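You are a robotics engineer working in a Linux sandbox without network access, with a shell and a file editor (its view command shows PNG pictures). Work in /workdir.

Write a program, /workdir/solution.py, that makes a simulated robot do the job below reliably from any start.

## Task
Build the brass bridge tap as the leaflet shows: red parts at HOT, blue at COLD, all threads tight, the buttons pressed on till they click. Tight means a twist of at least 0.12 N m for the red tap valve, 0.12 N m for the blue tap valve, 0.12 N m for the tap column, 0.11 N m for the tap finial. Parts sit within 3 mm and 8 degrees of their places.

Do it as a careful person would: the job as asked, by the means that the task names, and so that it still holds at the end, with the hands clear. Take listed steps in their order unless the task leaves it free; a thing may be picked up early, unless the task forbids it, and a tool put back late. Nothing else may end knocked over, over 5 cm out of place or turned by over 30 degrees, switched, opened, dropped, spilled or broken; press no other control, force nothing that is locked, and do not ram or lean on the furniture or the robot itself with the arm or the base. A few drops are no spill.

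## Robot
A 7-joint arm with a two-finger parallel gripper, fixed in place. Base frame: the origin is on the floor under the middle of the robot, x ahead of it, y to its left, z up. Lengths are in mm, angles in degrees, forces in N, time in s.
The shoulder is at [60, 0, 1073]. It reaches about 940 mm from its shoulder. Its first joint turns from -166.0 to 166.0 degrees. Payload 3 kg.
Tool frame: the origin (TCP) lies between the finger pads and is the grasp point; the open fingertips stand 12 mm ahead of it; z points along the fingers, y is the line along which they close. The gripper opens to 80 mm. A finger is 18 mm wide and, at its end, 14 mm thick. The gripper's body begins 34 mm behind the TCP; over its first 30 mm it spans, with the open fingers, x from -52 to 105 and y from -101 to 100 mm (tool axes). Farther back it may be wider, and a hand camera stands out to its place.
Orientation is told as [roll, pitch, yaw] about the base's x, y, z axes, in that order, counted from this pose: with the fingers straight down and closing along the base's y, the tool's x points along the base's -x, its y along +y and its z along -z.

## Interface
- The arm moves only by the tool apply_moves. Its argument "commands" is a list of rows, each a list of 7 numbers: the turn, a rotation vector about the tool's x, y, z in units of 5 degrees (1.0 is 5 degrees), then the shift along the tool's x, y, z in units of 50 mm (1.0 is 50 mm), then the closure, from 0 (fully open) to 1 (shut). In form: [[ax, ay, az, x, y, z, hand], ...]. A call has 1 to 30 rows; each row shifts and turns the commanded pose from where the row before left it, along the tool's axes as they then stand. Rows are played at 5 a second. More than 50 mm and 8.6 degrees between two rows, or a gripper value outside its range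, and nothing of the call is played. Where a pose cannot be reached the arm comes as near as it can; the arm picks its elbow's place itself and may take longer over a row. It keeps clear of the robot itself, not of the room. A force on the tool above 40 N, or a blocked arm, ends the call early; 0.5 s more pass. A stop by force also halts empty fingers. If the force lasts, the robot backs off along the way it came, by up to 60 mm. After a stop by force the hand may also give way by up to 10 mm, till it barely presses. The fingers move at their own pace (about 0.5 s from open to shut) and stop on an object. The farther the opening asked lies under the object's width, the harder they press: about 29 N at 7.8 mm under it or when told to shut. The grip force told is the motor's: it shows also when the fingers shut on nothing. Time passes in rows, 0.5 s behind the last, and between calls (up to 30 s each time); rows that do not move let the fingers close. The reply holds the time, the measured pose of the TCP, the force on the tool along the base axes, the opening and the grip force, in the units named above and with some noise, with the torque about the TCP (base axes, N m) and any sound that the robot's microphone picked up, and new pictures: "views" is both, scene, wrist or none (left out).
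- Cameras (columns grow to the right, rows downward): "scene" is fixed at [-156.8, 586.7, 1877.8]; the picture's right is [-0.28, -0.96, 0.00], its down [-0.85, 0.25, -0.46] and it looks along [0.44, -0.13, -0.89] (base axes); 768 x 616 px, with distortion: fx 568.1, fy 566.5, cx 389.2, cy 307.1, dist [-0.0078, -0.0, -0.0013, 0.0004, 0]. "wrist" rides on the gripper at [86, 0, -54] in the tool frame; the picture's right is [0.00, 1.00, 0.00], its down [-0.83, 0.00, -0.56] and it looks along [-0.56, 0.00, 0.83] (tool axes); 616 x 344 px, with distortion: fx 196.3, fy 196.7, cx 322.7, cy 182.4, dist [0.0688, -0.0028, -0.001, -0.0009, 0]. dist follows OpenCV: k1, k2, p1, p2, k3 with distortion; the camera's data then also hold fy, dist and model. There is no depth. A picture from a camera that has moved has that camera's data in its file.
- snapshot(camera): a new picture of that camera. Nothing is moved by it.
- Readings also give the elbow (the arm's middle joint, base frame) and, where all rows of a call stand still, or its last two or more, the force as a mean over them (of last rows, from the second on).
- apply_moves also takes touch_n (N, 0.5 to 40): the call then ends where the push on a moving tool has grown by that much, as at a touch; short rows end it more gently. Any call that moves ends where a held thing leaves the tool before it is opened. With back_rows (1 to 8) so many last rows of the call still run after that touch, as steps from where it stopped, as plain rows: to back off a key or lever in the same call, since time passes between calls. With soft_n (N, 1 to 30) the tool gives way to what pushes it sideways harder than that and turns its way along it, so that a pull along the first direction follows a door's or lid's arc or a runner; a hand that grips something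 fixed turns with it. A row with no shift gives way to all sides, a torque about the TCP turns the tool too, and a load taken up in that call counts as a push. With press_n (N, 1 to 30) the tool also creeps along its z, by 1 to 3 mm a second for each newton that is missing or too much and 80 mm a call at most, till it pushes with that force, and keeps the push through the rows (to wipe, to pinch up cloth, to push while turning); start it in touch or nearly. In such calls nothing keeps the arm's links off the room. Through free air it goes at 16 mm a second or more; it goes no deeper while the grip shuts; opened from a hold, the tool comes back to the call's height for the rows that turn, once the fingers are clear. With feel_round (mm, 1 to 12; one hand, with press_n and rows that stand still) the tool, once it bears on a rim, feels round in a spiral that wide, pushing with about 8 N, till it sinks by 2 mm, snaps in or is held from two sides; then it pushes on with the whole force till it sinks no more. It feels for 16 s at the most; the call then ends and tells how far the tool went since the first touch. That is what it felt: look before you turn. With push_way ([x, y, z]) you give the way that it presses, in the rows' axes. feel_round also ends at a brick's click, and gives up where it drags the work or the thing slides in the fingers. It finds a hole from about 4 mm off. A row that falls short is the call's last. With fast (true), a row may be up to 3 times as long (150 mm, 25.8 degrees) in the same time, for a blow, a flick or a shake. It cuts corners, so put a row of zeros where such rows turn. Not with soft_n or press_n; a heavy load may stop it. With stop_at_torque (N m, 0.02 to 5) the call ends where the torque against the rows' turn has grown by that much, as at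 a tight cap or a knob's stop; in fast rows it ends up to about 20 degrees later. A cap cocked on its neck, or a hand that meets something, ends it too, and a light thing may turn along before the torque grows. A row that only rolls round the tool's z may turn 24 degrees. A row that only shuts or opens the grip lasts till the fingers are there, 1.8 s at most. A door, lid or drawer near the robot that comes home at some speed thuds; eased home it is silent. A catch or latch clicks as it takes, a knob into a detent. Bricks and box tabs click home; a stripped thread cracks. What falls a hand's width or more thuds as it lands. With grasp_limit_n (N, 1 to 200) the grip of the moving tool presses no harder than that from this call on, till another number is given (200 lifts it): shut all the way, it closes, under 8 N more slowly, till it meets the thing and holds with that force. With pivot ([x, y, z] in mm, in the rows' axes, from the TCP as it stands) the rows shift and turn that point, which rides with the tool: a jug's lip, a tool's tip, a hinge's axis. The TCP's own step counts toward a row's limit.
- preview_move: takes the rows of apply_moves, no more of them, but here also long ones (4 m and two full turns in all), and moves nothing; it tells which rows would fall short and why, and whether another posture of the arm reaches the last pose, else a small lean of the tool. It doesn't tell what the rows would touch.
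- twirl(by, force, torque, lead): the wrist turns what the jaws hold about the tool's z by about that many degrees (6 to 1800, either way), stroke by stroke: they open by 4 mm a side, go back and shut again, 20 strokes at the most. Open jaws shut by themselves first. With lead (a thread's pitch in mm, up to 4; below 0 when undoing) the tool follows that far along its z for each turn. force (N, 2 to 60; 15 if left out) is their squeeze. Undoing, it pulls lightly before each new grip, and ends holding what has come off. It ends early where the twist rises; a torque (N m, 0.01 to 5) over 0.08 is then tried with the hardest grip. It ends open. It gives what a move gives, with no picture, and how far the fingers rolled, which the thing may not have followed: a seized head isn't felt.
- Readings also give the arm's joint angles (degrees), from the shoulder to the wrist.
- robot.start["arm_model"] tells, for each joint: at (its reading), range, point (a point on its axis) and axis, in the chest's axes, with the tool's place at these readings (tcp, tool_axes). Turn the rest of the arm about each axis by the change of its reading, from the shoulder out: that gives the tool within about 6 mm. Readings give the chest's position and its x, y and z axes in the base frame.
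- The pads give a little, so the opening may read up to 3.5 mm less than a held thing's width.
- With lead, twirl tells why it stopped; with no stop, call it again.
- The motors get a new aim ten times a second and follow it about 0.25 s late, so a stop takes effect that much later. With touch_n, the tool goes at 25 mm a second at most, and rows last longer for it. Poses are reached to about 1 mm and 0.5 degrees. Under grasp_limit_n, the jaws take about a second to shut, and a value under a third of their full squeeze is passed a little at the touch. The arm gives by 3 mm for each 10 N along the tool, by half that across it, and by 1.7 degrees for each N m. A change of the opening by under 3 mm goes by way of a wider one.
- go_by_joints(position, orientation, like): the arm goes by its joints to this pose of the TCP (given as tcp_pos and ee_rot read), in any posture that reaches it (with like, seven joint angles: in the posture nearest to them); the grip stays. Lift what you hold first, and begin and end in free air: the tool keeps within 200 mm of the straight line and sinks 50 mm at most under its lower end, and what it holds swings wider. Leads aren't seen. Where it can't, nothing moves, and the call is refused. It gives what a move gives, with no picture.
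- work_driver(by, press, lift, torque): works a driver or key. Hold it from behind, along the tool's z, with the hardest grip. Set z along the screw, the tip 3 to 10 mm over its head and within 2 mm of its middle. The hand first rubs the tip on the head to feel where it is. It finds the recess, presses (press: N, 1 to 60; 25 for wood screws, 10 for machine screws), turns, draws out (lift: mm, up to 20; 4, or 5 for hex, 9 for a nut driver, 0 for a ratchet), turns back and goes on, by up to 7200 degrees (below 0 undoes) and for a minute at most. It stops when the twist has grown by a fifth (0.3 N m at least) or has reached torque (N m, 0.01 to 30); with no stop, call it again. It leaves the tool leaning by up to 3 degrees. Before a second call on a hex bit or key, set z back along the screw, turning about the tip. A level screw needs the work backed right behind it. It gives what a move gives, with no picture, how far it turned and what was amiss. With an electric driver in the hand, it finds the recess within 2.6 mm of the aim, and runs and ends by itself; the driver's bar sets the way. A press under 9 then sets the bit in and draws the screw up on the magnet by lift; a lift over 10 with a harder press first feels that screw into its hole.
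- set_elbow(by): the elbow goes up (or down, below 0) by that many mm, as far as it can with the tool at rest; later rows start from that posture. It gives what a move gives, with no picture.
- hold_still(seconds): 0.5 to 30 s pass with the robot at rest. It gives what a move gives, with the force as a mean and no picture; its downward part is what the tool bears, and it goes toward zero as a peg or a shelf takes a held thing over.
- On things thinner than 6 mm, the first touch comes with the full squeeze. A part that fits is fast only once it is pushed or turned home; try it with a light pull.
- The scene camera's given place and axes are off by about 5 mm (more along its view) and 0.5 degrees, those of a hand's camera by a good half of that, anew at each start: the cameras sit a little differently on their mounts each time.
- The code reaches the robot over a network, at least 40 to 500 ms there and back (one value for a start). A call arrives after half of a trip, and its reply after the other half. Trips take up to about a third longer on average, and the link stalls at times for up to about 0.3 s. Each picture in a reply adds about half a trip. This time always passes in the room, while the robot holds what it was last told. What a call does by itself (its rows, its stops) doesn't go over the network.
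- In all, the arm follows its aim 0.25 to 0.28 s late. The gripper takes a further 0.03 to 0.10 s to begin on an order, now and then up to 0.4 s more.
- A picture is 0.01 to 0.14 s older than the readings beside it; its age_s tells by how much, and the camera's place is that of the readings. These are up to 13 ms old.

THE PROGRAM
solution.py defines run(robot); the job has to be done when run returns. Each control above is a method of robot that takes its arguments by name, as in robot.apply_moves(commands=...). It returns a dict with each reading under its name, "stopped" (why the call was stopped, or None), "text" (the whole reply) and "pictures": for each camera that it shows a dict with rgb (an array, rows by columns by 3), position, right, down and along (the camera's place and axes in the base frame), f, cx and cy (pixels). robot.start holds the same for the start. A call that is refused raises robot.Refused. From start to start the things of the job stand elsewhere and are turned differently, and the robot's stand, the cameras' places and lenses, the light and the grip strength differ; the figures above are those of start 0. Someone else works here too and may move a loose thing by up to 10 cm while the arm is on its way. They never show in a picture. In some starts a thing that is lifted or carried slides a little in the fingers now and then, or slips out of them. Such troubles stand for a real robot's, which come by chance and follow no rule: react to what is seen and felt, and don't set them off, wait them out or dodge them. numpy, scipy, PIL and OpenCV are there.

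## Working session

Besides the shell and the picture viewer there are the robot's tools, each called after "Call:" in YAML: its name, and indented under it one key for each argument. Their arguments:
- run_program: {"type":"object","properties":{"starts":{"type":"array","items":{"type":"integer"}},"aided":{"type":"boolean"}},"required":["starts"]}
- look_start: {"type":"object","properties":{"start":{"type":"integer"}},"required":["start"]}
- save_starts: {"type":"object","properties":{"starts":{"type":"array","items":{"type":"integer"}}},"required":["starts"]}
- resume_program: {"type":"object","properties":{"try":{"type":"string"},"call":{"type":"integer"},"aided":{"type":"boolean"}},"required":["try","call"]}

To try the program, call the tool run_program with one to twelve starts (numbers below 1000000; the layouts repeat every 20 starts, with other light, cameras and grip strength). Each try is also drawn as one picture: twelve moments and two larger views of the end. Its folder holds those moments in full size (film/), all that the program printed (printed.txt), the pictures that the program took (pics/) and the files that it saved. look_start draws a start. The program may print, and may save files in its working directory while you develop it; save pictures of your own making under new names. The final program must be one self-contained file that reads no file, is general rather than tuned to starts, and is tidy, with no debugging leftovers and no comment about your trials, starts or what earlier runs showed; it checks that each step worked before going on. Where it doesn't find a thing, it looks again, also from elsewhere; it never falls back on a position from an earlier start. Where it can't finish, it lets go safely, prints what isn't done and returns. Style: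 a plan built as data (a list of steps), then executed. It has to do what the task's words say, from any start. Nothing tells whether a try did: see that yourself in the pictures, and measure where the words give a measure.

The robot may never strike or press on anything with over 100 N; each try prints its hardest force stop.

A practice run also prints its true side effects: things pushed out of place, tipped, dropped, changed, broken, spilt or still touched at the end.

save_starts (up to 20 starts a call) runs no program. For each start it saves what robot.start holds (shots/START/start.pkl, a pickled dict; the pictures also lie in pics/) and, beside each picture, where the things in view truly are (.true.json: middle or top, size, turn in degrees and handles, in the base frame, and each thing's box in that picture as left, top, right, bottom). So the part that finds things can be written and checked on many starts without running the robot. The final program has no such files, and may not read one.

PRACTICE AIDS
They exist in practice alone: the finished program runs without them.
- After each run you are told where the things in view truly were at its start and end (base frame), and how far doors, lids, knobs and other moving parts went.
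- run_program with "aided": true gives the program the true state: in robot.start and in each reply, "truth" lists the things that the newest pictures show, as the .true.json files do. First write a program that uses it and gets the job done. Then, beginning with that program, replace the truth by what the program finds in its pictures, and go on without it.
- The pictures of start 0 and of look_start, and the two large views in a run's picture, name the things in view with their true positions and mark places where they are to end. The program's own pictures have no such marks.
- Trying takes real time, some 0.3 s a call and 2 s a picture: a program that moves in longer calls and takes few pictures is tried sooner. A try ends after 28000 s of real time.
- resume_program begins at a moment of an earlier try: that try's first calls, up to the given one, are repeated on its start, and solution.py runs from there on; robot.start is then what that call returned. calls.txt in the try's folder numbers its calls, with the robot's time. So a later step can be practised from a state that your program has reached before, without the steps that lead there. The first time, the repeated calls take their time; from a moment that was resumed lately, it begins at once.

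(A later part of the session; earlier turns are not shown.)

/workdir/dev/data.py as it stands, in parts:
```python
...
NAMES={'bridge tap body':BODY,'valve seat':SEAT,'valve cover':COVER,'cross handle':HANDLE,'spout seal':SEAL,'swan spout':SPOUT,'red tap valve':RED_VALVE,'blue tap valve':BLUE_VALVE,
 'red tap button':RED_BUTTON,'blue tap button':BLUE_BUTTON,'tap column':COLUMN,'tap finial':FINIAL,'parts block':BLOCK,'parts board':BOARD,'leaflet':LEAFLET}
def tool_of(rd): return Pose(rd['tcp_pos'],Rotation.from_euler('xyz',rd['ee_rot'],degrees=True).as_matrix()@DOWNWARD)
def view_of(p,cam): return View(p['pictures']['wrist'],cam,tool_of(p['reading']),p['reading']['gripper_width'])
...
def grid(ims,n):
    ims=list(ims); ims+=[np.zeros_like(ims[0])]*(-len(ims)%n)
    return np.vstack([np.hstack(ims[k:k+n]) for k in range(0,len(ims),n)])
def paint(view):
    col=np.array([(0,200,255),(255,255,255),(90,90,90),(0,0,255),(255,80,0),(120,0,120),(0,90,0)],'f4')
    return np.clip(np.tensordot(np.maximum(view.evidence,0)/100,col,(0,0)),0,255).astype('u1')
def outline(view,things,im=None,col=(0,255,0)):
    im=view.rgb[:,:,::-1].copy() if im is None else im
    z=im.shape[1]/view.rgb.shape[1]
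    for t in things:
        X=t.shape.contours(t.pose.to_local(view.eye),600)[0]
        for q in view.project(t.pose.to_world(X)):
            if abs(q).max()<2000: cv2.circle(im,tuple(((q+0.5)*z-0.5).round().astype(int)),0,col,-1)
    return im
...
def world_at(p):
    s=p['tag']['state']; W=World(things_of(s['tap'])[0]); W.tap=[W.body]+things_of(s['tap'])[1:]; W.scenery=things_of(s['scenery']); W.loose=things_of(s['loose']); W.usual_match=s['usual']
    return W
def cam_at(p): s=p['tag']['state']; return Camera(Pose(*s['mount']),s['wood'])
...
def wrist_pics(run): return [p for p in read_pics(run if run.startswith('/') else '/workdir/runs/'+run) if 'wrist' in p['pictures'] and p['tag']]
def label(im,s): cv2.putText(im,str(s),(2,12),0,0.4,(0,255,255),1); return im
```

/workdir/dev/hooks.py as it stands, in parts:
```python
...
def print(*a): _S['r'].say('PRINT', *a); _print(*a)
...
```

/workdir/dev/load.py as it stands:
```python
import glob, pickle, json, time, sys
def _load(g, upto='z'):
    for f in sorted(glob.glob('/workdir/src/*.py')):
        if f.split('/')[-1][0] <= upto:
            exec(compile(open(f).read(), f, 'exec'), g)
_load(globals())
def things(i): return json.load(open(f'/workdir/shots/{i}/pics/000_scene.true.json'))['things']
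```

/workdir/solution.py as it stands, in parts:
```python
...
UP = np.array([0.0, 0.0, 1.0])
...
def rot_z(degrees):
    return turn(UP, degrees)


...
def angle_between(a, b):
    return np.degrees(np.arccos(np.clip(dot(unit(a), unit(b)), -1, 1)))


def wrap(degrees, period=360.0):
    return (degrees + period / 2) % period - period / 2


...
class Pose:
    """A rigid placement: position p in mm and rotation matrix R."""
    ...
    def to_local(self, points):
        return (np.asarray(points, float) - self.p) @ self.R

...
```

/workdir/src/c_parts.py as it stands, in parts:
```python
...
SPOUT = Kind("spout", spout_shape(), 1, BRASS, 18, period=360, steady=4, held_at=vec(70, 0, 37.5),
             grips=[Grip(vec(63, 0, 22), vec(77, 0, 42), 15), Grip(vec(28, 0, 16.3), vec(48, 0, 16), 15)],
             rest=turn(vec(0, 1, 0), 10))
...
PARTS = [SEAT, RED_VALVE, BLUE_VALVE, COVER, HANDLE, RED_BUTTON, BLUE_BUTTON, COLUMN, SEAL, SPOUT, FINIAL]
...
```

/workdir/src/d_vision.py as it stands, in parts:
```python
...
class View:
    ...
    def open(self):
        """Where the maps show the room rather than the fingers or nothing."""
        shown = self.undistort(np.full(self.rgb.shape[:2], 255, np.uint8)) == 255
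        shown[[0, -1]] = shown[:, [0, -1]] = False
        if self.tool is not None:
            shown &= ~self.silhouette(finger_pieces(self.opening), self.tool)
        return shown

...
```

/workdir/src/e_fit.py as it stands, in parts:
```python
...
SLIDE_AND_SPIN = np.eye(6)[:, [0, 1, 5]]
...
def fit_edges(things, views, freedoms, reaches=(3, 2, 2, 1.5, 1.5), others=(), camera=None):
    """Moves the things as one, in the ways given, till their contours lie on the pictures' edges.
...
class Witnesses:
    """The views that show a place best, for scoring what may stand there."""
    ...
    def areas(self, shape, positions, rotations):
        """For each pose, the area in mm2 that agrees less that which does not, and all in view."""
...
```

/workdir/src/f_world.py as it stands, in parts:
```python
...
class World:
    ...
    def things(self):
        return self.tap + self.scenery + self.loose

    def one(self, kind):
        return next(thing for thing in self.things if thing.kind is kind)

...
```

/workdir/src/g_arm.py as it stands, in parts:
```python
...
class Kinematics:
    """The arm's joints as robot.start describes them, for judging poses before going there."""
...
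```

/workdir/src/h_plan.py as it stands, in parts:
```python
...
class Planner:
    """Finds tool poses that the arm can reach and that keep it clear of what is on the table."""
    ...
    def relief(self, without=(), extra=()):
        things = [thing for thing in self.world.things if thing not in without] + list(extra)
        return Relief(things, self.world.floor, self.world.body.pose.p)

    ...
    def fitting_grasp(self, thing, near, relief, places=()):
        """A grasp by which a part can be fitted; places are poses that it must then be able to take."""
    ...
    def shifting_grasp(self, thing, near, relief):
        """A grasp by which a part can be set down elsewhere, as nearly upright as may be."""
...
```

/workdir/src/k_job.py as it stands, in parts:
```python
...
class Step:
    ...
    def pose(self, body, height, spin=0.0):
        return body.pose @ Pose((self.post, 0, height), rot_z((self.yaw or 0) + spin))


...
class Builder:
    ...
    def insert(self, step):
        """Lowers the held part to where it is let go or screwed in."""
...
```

```bash
cd /workdir; cat > tmp/h3.py <<'E'
import sys; sys.path.insert(0,'/workdir/dev')
from data import *
run=sys.argv[1]; ns=list(map(int,sys.argv[2].split(','))); ims=[]
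for p in wrist_pics(run):
    if p['n'] in ns:
        v=view_of(p,cam_at(p)); W=world_at(p)
        ims+= [label(outline(v,W.things),f"{p['n']} {p['tag']['by']}"),paint(v)]
cv2.imwrite('tmp/a.png',grid(ims,2 if len(ims)<8 else 4))
E
python - <<'E'
import sys; sys.path.insert(0,'/workdir/dev')
from data import *
for run in ('012_start29','012_start38'):
  print([(p['n'],p['tag']['by'][0][:4],p['tag']['step']) for p in wrist_pics(run)][13:60])
  P=wrist_pics(run)
  for p in P[13:]:
    v=view_of(p,cam_at(p)); W=world_at(p); b=W.body
    net,whole=Witnesses([v],b.centre,spread=80).areas(b.shape,[b.pose.p],[b.pose.R])
    if whole[0]>3000: 
        m=fit_edges([b],[v],SLIDE_AND_SPIN,(3,2,1.5),W.tap)
        print((p['n'],p['tag']['by'][0][:3],int(whole[0]/1000),round(float(net[0]/whole[0]),2),round(float(m),2)),end=' ')
  print()
E
```

```text
[(34, 'insp', 0), (36, 'insp', 0), (43, 'aim', 0), (51, 'fini', 0), (53, 'insp', 1), (55, 'insp', 1), (57, 'insp', 1), (59, 'insp', 1), (61, 'find', 1), (63, 'find', 1), (65, 'insp', 1), (67, 'insp', 1), (69, 'insp', 1), (71, 'insp', 1), (73, 'insp', 1), (75, 'insp', 1), (82, 'aim', 1), (90, 'fini', 1), (92, 'insp', 2), (94, 'insp', 2), (102, 'aim', 2), (115, 'fini', 2), (117, 'insp', 3), (119, 'insp', 3), (127, 'aim', 3), (142, 'fini', 3), (144, 'insp', 4), (146, 'insp', 4), (153, 'aim', 4), (161, 'fini', 4), (163, 'insp', 5), (165, 'insp', 5), (172, 'aim', 5), (181, 'fini', 5), (183, 'insp', 6), (185, 'insp', 6), (193, 'aim', 6), (201, 'fini', 6), (203, 'insp', 7), (205, 'insp', 7), (207, 'find', 7), (209, 'find', 7), (217, 'aim', 7), (225, 'fini', 7), (227, 'insp', 8), (229, 'insp', 8), (235, 'put_', 8)]
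(36, 'ins', 4, 0.29, 0.22) (43, 'aim', 24, 0.54, 0.38) (51, 'fin', 24, 0.58, 0.38) (53, 'ins', 5, 0.19, 0.32) (57, 'ins', 9, 0.21, 0.36) (59, 'ins', 7, 0.23, 0.26) (61, 'fin', 24, 0.65, 0.46) (63, 'fin', 23, 0.54, 0.48) (65, 'ins', 5, 0.17, 0.26) (69, 'ins', 6, 0.16, 0.21) (73, 'ins', 7, 0.28, 0.27) (75, 'ins', 9, 0.1, 0.34) (82, 'aim', 16, 0.44, 0.4) (90, 'fin', 16, 0.37, 0.46) (92, 'ins', 16, 0.35, 0.34) (94, 'ins', 16, 0.5, 0.35) (102, 'aim', 24, 0.57, 0.38) (115, 'fin', 17, 0.49, 0.4) (117, 'ins', 17, 0.54, 0.37) (119, 'ins', 17, 0.48, 0.34) (127, 'aim', 21, 0.49, 0.38) (142, 'fin', 20, 0.61, 0.36) (153, 'aim', 17, 0.37, 0.52) (161, 'fin', 15, 0.39, 0.44) (163, 'ins', 14, 0.52, 0.18) (165, 'ins', 12, 0.23, 0.21) (172, 'aim', 24, 0.56, 0.43) (181, 'fin', 24, 0.62, 0.4) (193, 'aim', 20, 0.39, 0.44) (201, 'fin', 20, 0.44, 0.44) (203, 'ins', 14, 0.27, 0.37) (205, 'ins', 10, 0.12, 0.36) (207, 'fin', 21, 0.52, 0.41) (209, 'fin', 24, 0.58, 0.43) (217, 'aim', 21, 0.52, 0.43) (225, 'fin', 21, 0.58, 0.42) (242, 'ins', 9, 0.45, 0.34) (244, 'ins', 8, 0.37, 0.25) (251, 'put', 6, 0.45, 0.12) (257, 'ins', 6, 0.41, 0.26) (259, 'ins', 6, 0.81, 0.14) (267, 'aim', 20, 0.48, 0.44) (273, 'aim', 20, 0.44, 0.45) (280, 'fin', 20, 0.49, 0.46) (282, 'ins', 8, 0.61, 0.24) (284, 'ins', 6, 0.18, 0.38) (320, 'aim', 21, 0.29, 0.39) (322, 'aim', 22, 0.32, 0.37) (330, 'fin', 22, 0.42, 0.42) (341, 'aim', 23, 0.34, 0.34) (354, 'fin', 27, 0.52, 0.34) (379, 'aim', 28, 0.44, 0.37) (387, 'aim', 28, 0.49, 0.43) (396, 'aim', 28, 0.48, 0.41) (398, 'aim', 27, 0.48, 0.37) (407, 'fin', 27, 0.41, 0.46) (409, 'ins', 25, 0.24, 0.42) (411, 'ins', 13, 0.41, 0.3) (413, 'fin', 24, 0.58, 0.42) (415, 'fin', 23, 0.66, 0.39) (417, 'ins', 12, 0.28, 0.32) (419, 'ins', 14, 0.41, 0.26) (421, 'ins', 14, 0.21, 0.21) (423, 'ins',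 12, 0.34, 0.36) (425, 'fin', 23, 0.72, 0.4) (427, 'fin', 24, 0.6, 0.41) (429, 'ins', 15, 0.3, 0.25) (431, 'ins', 12, 0.29, 0.29) (433, 'fin', 23, 0.72, 0.39) (435, 'fin', 24, 0.63, 0.37) (437, 'ins', 15, 0.45, 0.22) (439, 'ins', 12, 0.36, 0.3) (441, 'ins', 12, 0.28, 0.25) (443, 'ins', 15, 0.37, 0.21) (445, 'ins', 14, 0.46, 0.24) (447, 'ins', 12, 0.4, 0.32) (449, 'ins', 12, 0.39, 0.33) (451, 'ins', 15, 0.31, 0.21) 
[(35, 'insp', 0), (38, 'insp', 0), (45, 'aim', 0), (47, 'aim', 0), (49, 'aim', 0), (57, 'fini', 0), (59, 'insp', 1), (61, 'insp', 1), (68, 'aim', 1), (76, 'fini', 1), (78, 'insp', 2), (80, 'insp', 2), (87, 'aim', 2), (100, 'fini', 2), (102, 'insp', 3), (104, 'insp', 3), (115, 'sear', 3), (117, 'sear', 3), (119, 'swee', 3), (121, 'swee', 3), (123, 'swee', 3), (125, 'swee', 3), (127, 'swee', 3), (130, 'swee', 3), (132, 'swee', 3), (134, 'swee', 3), (136, 'swee', 3), (138, 'insp', 3), (140, 'insp', 3), (147, 'put_', 3), (155, 'insp', 3), (157, 'insp', 3), (164, 'put_', 3), (170, 'insp', 3), (172, 'insp', 3), (180, 'aim', 3), (194, 'fini', 3), (196, 'insp', 4), (198, 'insp', 4), (206, 'aim', 4), (208, 'aim', 4), (217, 'fini', 4), (219, 'insp', 5), (221, 'insp', 5), (230, 'aim', 5), (232, 'find', 5), (234, 'find', 5)]
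(38, 'ins', 5, 0.29, 0.18) (45, 'aim', 15, 0.54, 0.36) (47, 'aim', 16, 0.52, 0.37) (49, 'aim', 12, 0.4, 0.29) (57, 'fin', 11, 0.44, 0.28) (59, 'ins', 18, 0.5, 0.2) (61, 'ins', 8, 0.46, 0.11) (68, 'aim', 14, 0.32, 0.29) (76, 'fin', 16, 0.54, 0.27) (78, 'ins', 14, 0.46, 0.22) (80, 'ins', 7, 0.37, 0.2) (87, 'aim', 16, 0.48, 0.38) (100, 'fin', 19, 0.39, 0.27) (115, 'sea', 7, 0.31, 0.16) (117, 'sea', 10, 0.43, 0.21) (121, 'swe', 26, 0.61, 0.26) (123, 'swe', 27, 0.45, 0.46) (125, 'swe', 23, 0.65, 0.35) (130, 'swe', 16, 0.43, 0.24) (132, 'swe', 27, 0.62, 0.29) (134, 'swe', 26, 0.43, 0.36) (136, 'swe', 19, 0.39, 0.26) (155, 'ins', 7, 0.44, 0.19) (180, 'aim', 25, 0.23, 0.22) (194, 'fin', 19, 0.2, 0.21) (206, 'aim', 16, 0.34, 0.23) (208, 'aim', 18, 0.42, 0.37) (217, 'fin', 17, 0.47, 0.39) (221, 'ins', 6, 0.34, 0.16) (230, 'aim', 17, 0.22, 0.32) (232, 'fin', 19, 0.36, 0.38) (234, 'fin', 23, 0.6, 0.27) (236, 'aim', 24, 0.46, 0.4) (243, 'aim', 24, 0.45, 0.36) (252, 'aim', 24, 0.44, 0.38) (254, 'aim', 25, 0.37, 0.38) (261, 'put', 24, 0.44, 0.38) (268, 'ins', 14, 0.45, 0.15) (270, 'ins', 12, 0.53, 0.13) (277, 'aim', 28, 0.35, 0.33) (285, 'fin', 28, 0.38, 0.34) (296, 'aim', 23, 0.58, 0.32) (298, 'aim', 23, 0.55, 0.3) (304, 'aim', 23, 0.48, 0.34) (311, 'fin', 22, 0.55, 0.31) (313, 'ins', 16, 0.46, 0.17) (315, 'ins', 12, 0.4, 0.23) (322, 'aim', 19, 0.26, 0.27) (324, 'fin', 20, 0.39, 0.33) (326, 'fin', 22, 0.55, 0.3) (328, 'aim', 18, 0.27, 0.3) (330, 'fin', 28, 0.63, 0.39) (332, 'fin', 23, 0.39, 0.29) 
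```

```bash
cd /workdir; python tmp/h3.py 012_start29 53,55,57,205,320,282; cp tmp/a.png tmp/b.png; python tmp/h3.py 012_start38 115,117,194,230,322,102
```

```text
(no output)
```

View /workdir/tmp/b.png

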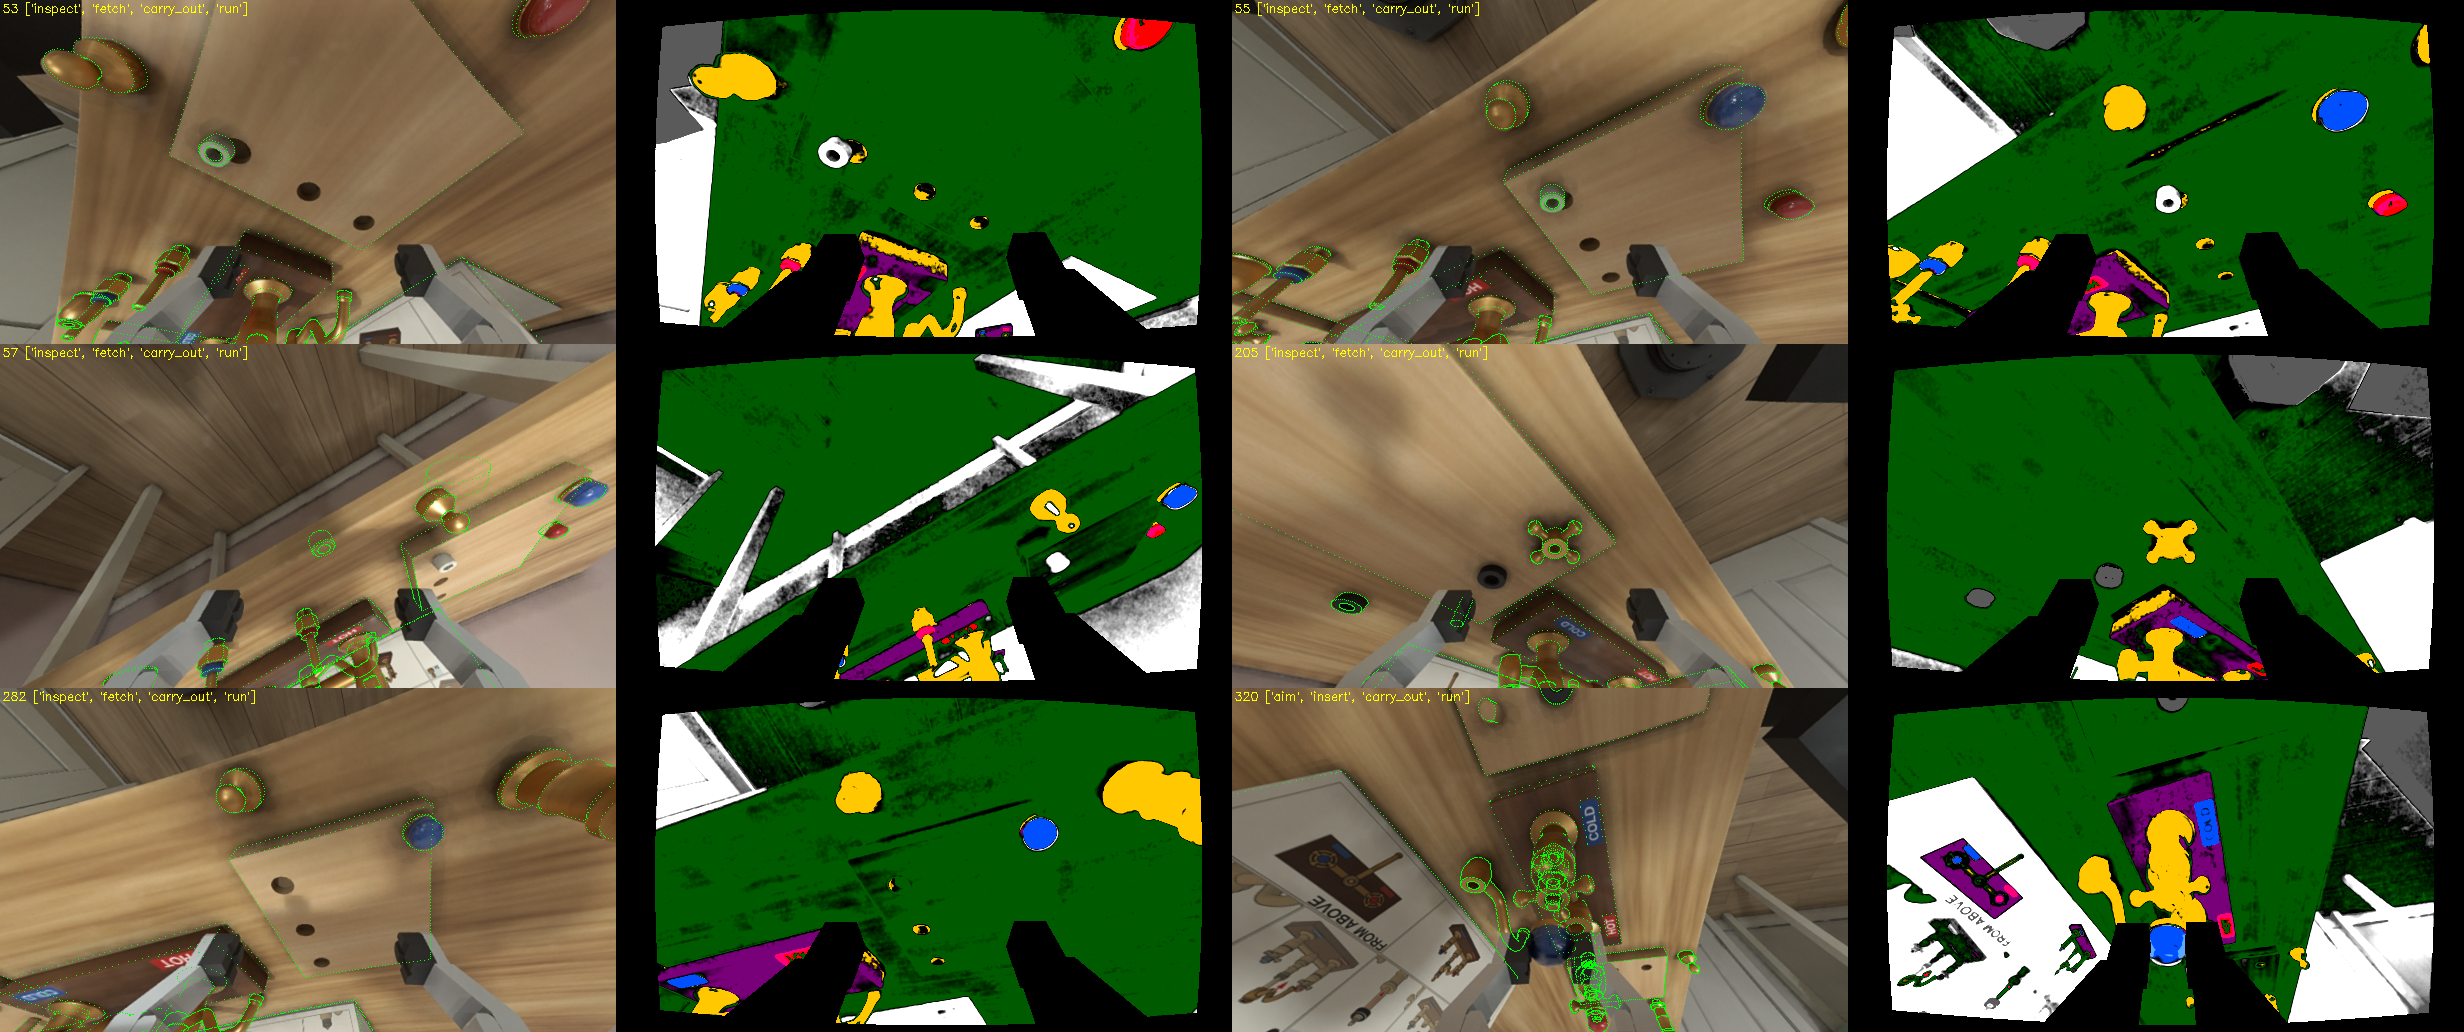

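View /workdir/tmp/a.png

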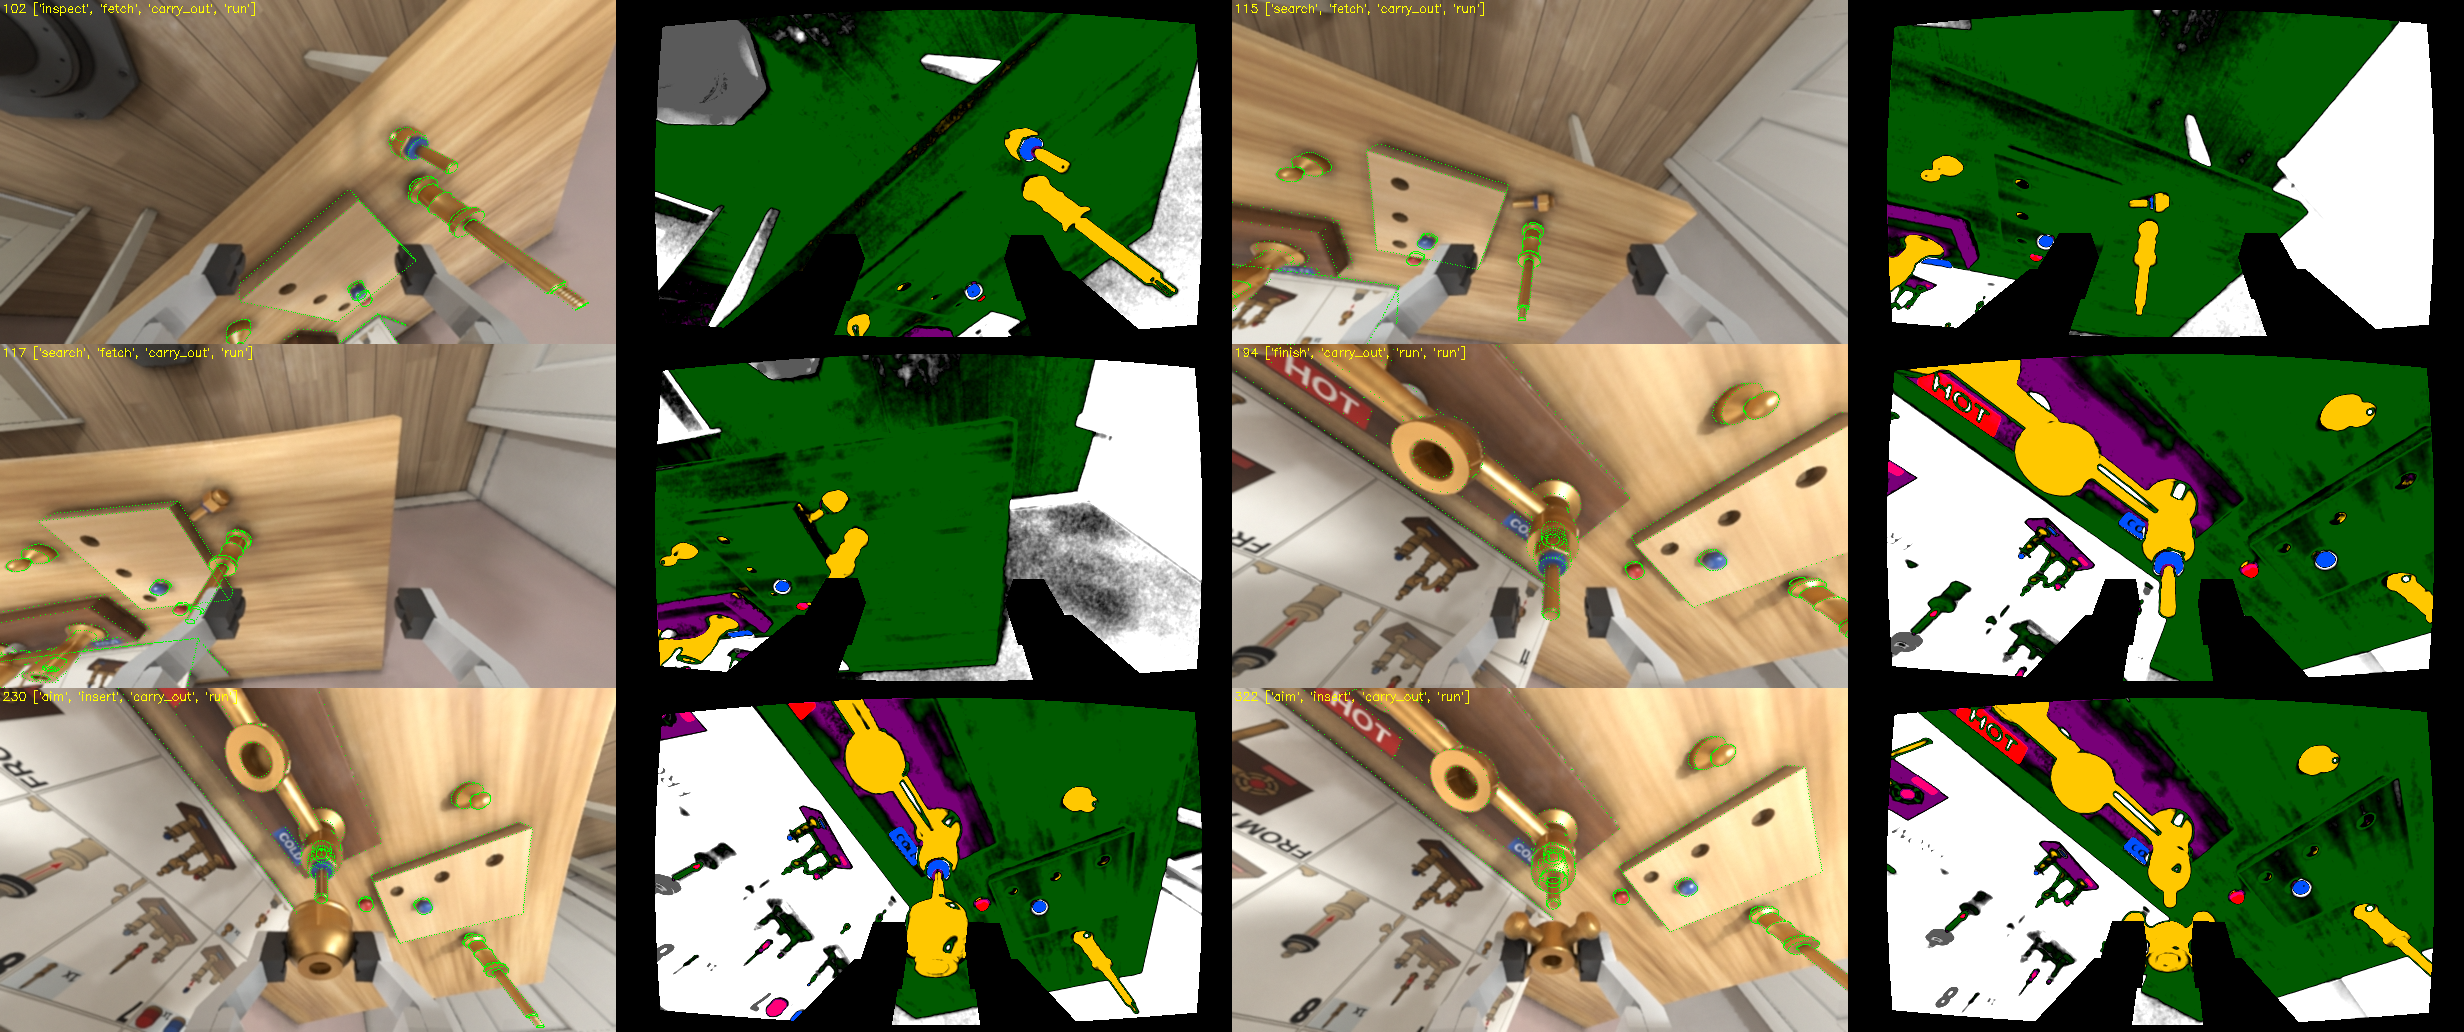

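```bash
cd /workdir; cat > tmp/h4.py <<'E'
import sys; sys.path.insert(0,'/workdir/dev')
from data import *
run='012_start29'; P=wrist_pics(run); p=P[13]; W=world_at(p); k=Kinematics(pickle.load(open(f'runs/{run}/start.pkl','rb'))); PL=Planner(k,W)
for t in W.things: print(t.kind.name,W.body.pose.to_local(t.pose.p).round(),round(t.pose.tilt),round(wrap(t.pose.yaw-W.body.pose.yaw)))
t=W.one(SPOUT); near=tool_of(p['reading']); R=PL.relief([t])
print(PL.fitting_grasp(t,near,R)); g=PL.shifting_grasp(t,near,R); print(g and (g.cost,g.tool.p,g.tool.R,angle_between((t.pose@g.tool).axis,-UP)))
# where do parts lie relative to the body in all layouts
for i in range(20):
    T=things(i); b=[u for u in T if 'body' in u['name']][0]; B=Pose((*b['centre'][:2],904),rot_z(b['yaw']))
    L=[u for u in T if 'leaflet' in u['name']]
    print(i,'leaflet',L and B.to_local(L[0]['centre']).round()[:2],L and round(wrap(L[0]['yaw']-b['yaw'],180)),[(u['name'].split()[-1],*B.to_local(u['centre']).round()[:2].astype(int).tolist()) for u in T if NAMES.get(u['name']) in PARTS and abs(B.to_local(u['centre'])[0])<240 and B.to_local(u['centre'])[1]>30])
E
python tmp/h4.py
```

```text
body [0. 0. 0.] 0 0
leaflet [-16. 178.   0.] 0 2
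parts board [276. -57.   0.] 0 177
parts block [-269.  -32.    0.] 0 177
peg [196.  17.  12.] 0 177
spout [ 59. 112.   3.] 10 -178
column [-407. -109.    0.] 0 45
cover [349.  19.  12.] 0 39
cover [  88. -168.    0.] 0 51
handle [449. -88.   0.] 0 82
handle [ 189. -114.   12.] 0 91
finial [-232. -166.    0.] 0 49
seal [200. -37.  12.] 0 38
seal [280. 123.   0.] 0 35
red valve [ -67. -101.    0.] 0 56
red button [-380.   18.    0.] 0 51
blue valve [  17. -144.    0.] 0 34
blue button [-339. -104.   18.] 0 49
seat [-196.  106.    0.] 0 37
seat [-224.  -99.   18.] 0 45
None
None
0 leaflet [] [] [('column', -167, 123)]
1 leaflet [] [] [('cover', 151, 93)]
2 leaflet [] [] [('seat', -225, 144), ('cover', 190, 117), ('finial', -58, 135)]
3 leaflet [] [] [('cover', -88, 123), ('handle', 46, 521), ('cover', -144, 446), ('handle', -33, 234), ('seal', 34, 246), ('spout', 132, 212), ('seal', -240, 318)]
4 leaflet [] [] [('seat', -187, 117), ('valve', 14, 150)]
5 leaflet [] [] []
6 leaflet [] [] []
7 leaflet [] [] [('seat', 173, 105), ('handle', -86, 120), ('seat', 96, 131), ('seal', -201, 169), ('button', 191, 60)]
8 leaflet [] [] [('seat', -87, 88), ('seat', -184, 83)]
9 leaflet [] [] [('seat', -196, 105), ('spout', -15, 109)]
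10 leaflet [] [] [('seal', 48, 139), ('valve', -118, 114)]
11 leaflet [] [] [('seat', -66, 95), ('seal', 183, 101)]
12 leaflet [] [] [('seal', 126, 115), ('valve', 16, 126), ('finial', -176, 100)]
13 leaflet [] [] [('seat', -196, 75), ('spout', -19, 102), ('seal', 191, 89)]
14 leaflet [] [] [('seat', -104, 105), ('button', -154, 124)]
15 leaflet [] [] [('cover', 170, 66), ('handle', 91, 118), ('valve', -182, 71), ('valve', -95, 115)]
16 leaflet [] [] [('handle', 109, 116), ('valve', 6, 102), ('valve', -208, 126)]
17 leaflet [] [] [('seal', 98, 107), ('valve', 43, 107), ('column', -102, 102), ('finial', -165, 98)]
18 leaflet [] [] [('seat', 62, 141), ('handle', -29, 203), ('seal', -189, 238), ('finial', 135, 155)]
19 leaflet [] [] [('seat', -98, 170), ('cover', -27, 140), ('seat', 132, 360), ('valve', 145, 408), ('button', 70, 170), ('valve', 12, 460), ('button', -43, 213), ('column', 136, 117), ('finial', -105, 391)]
```

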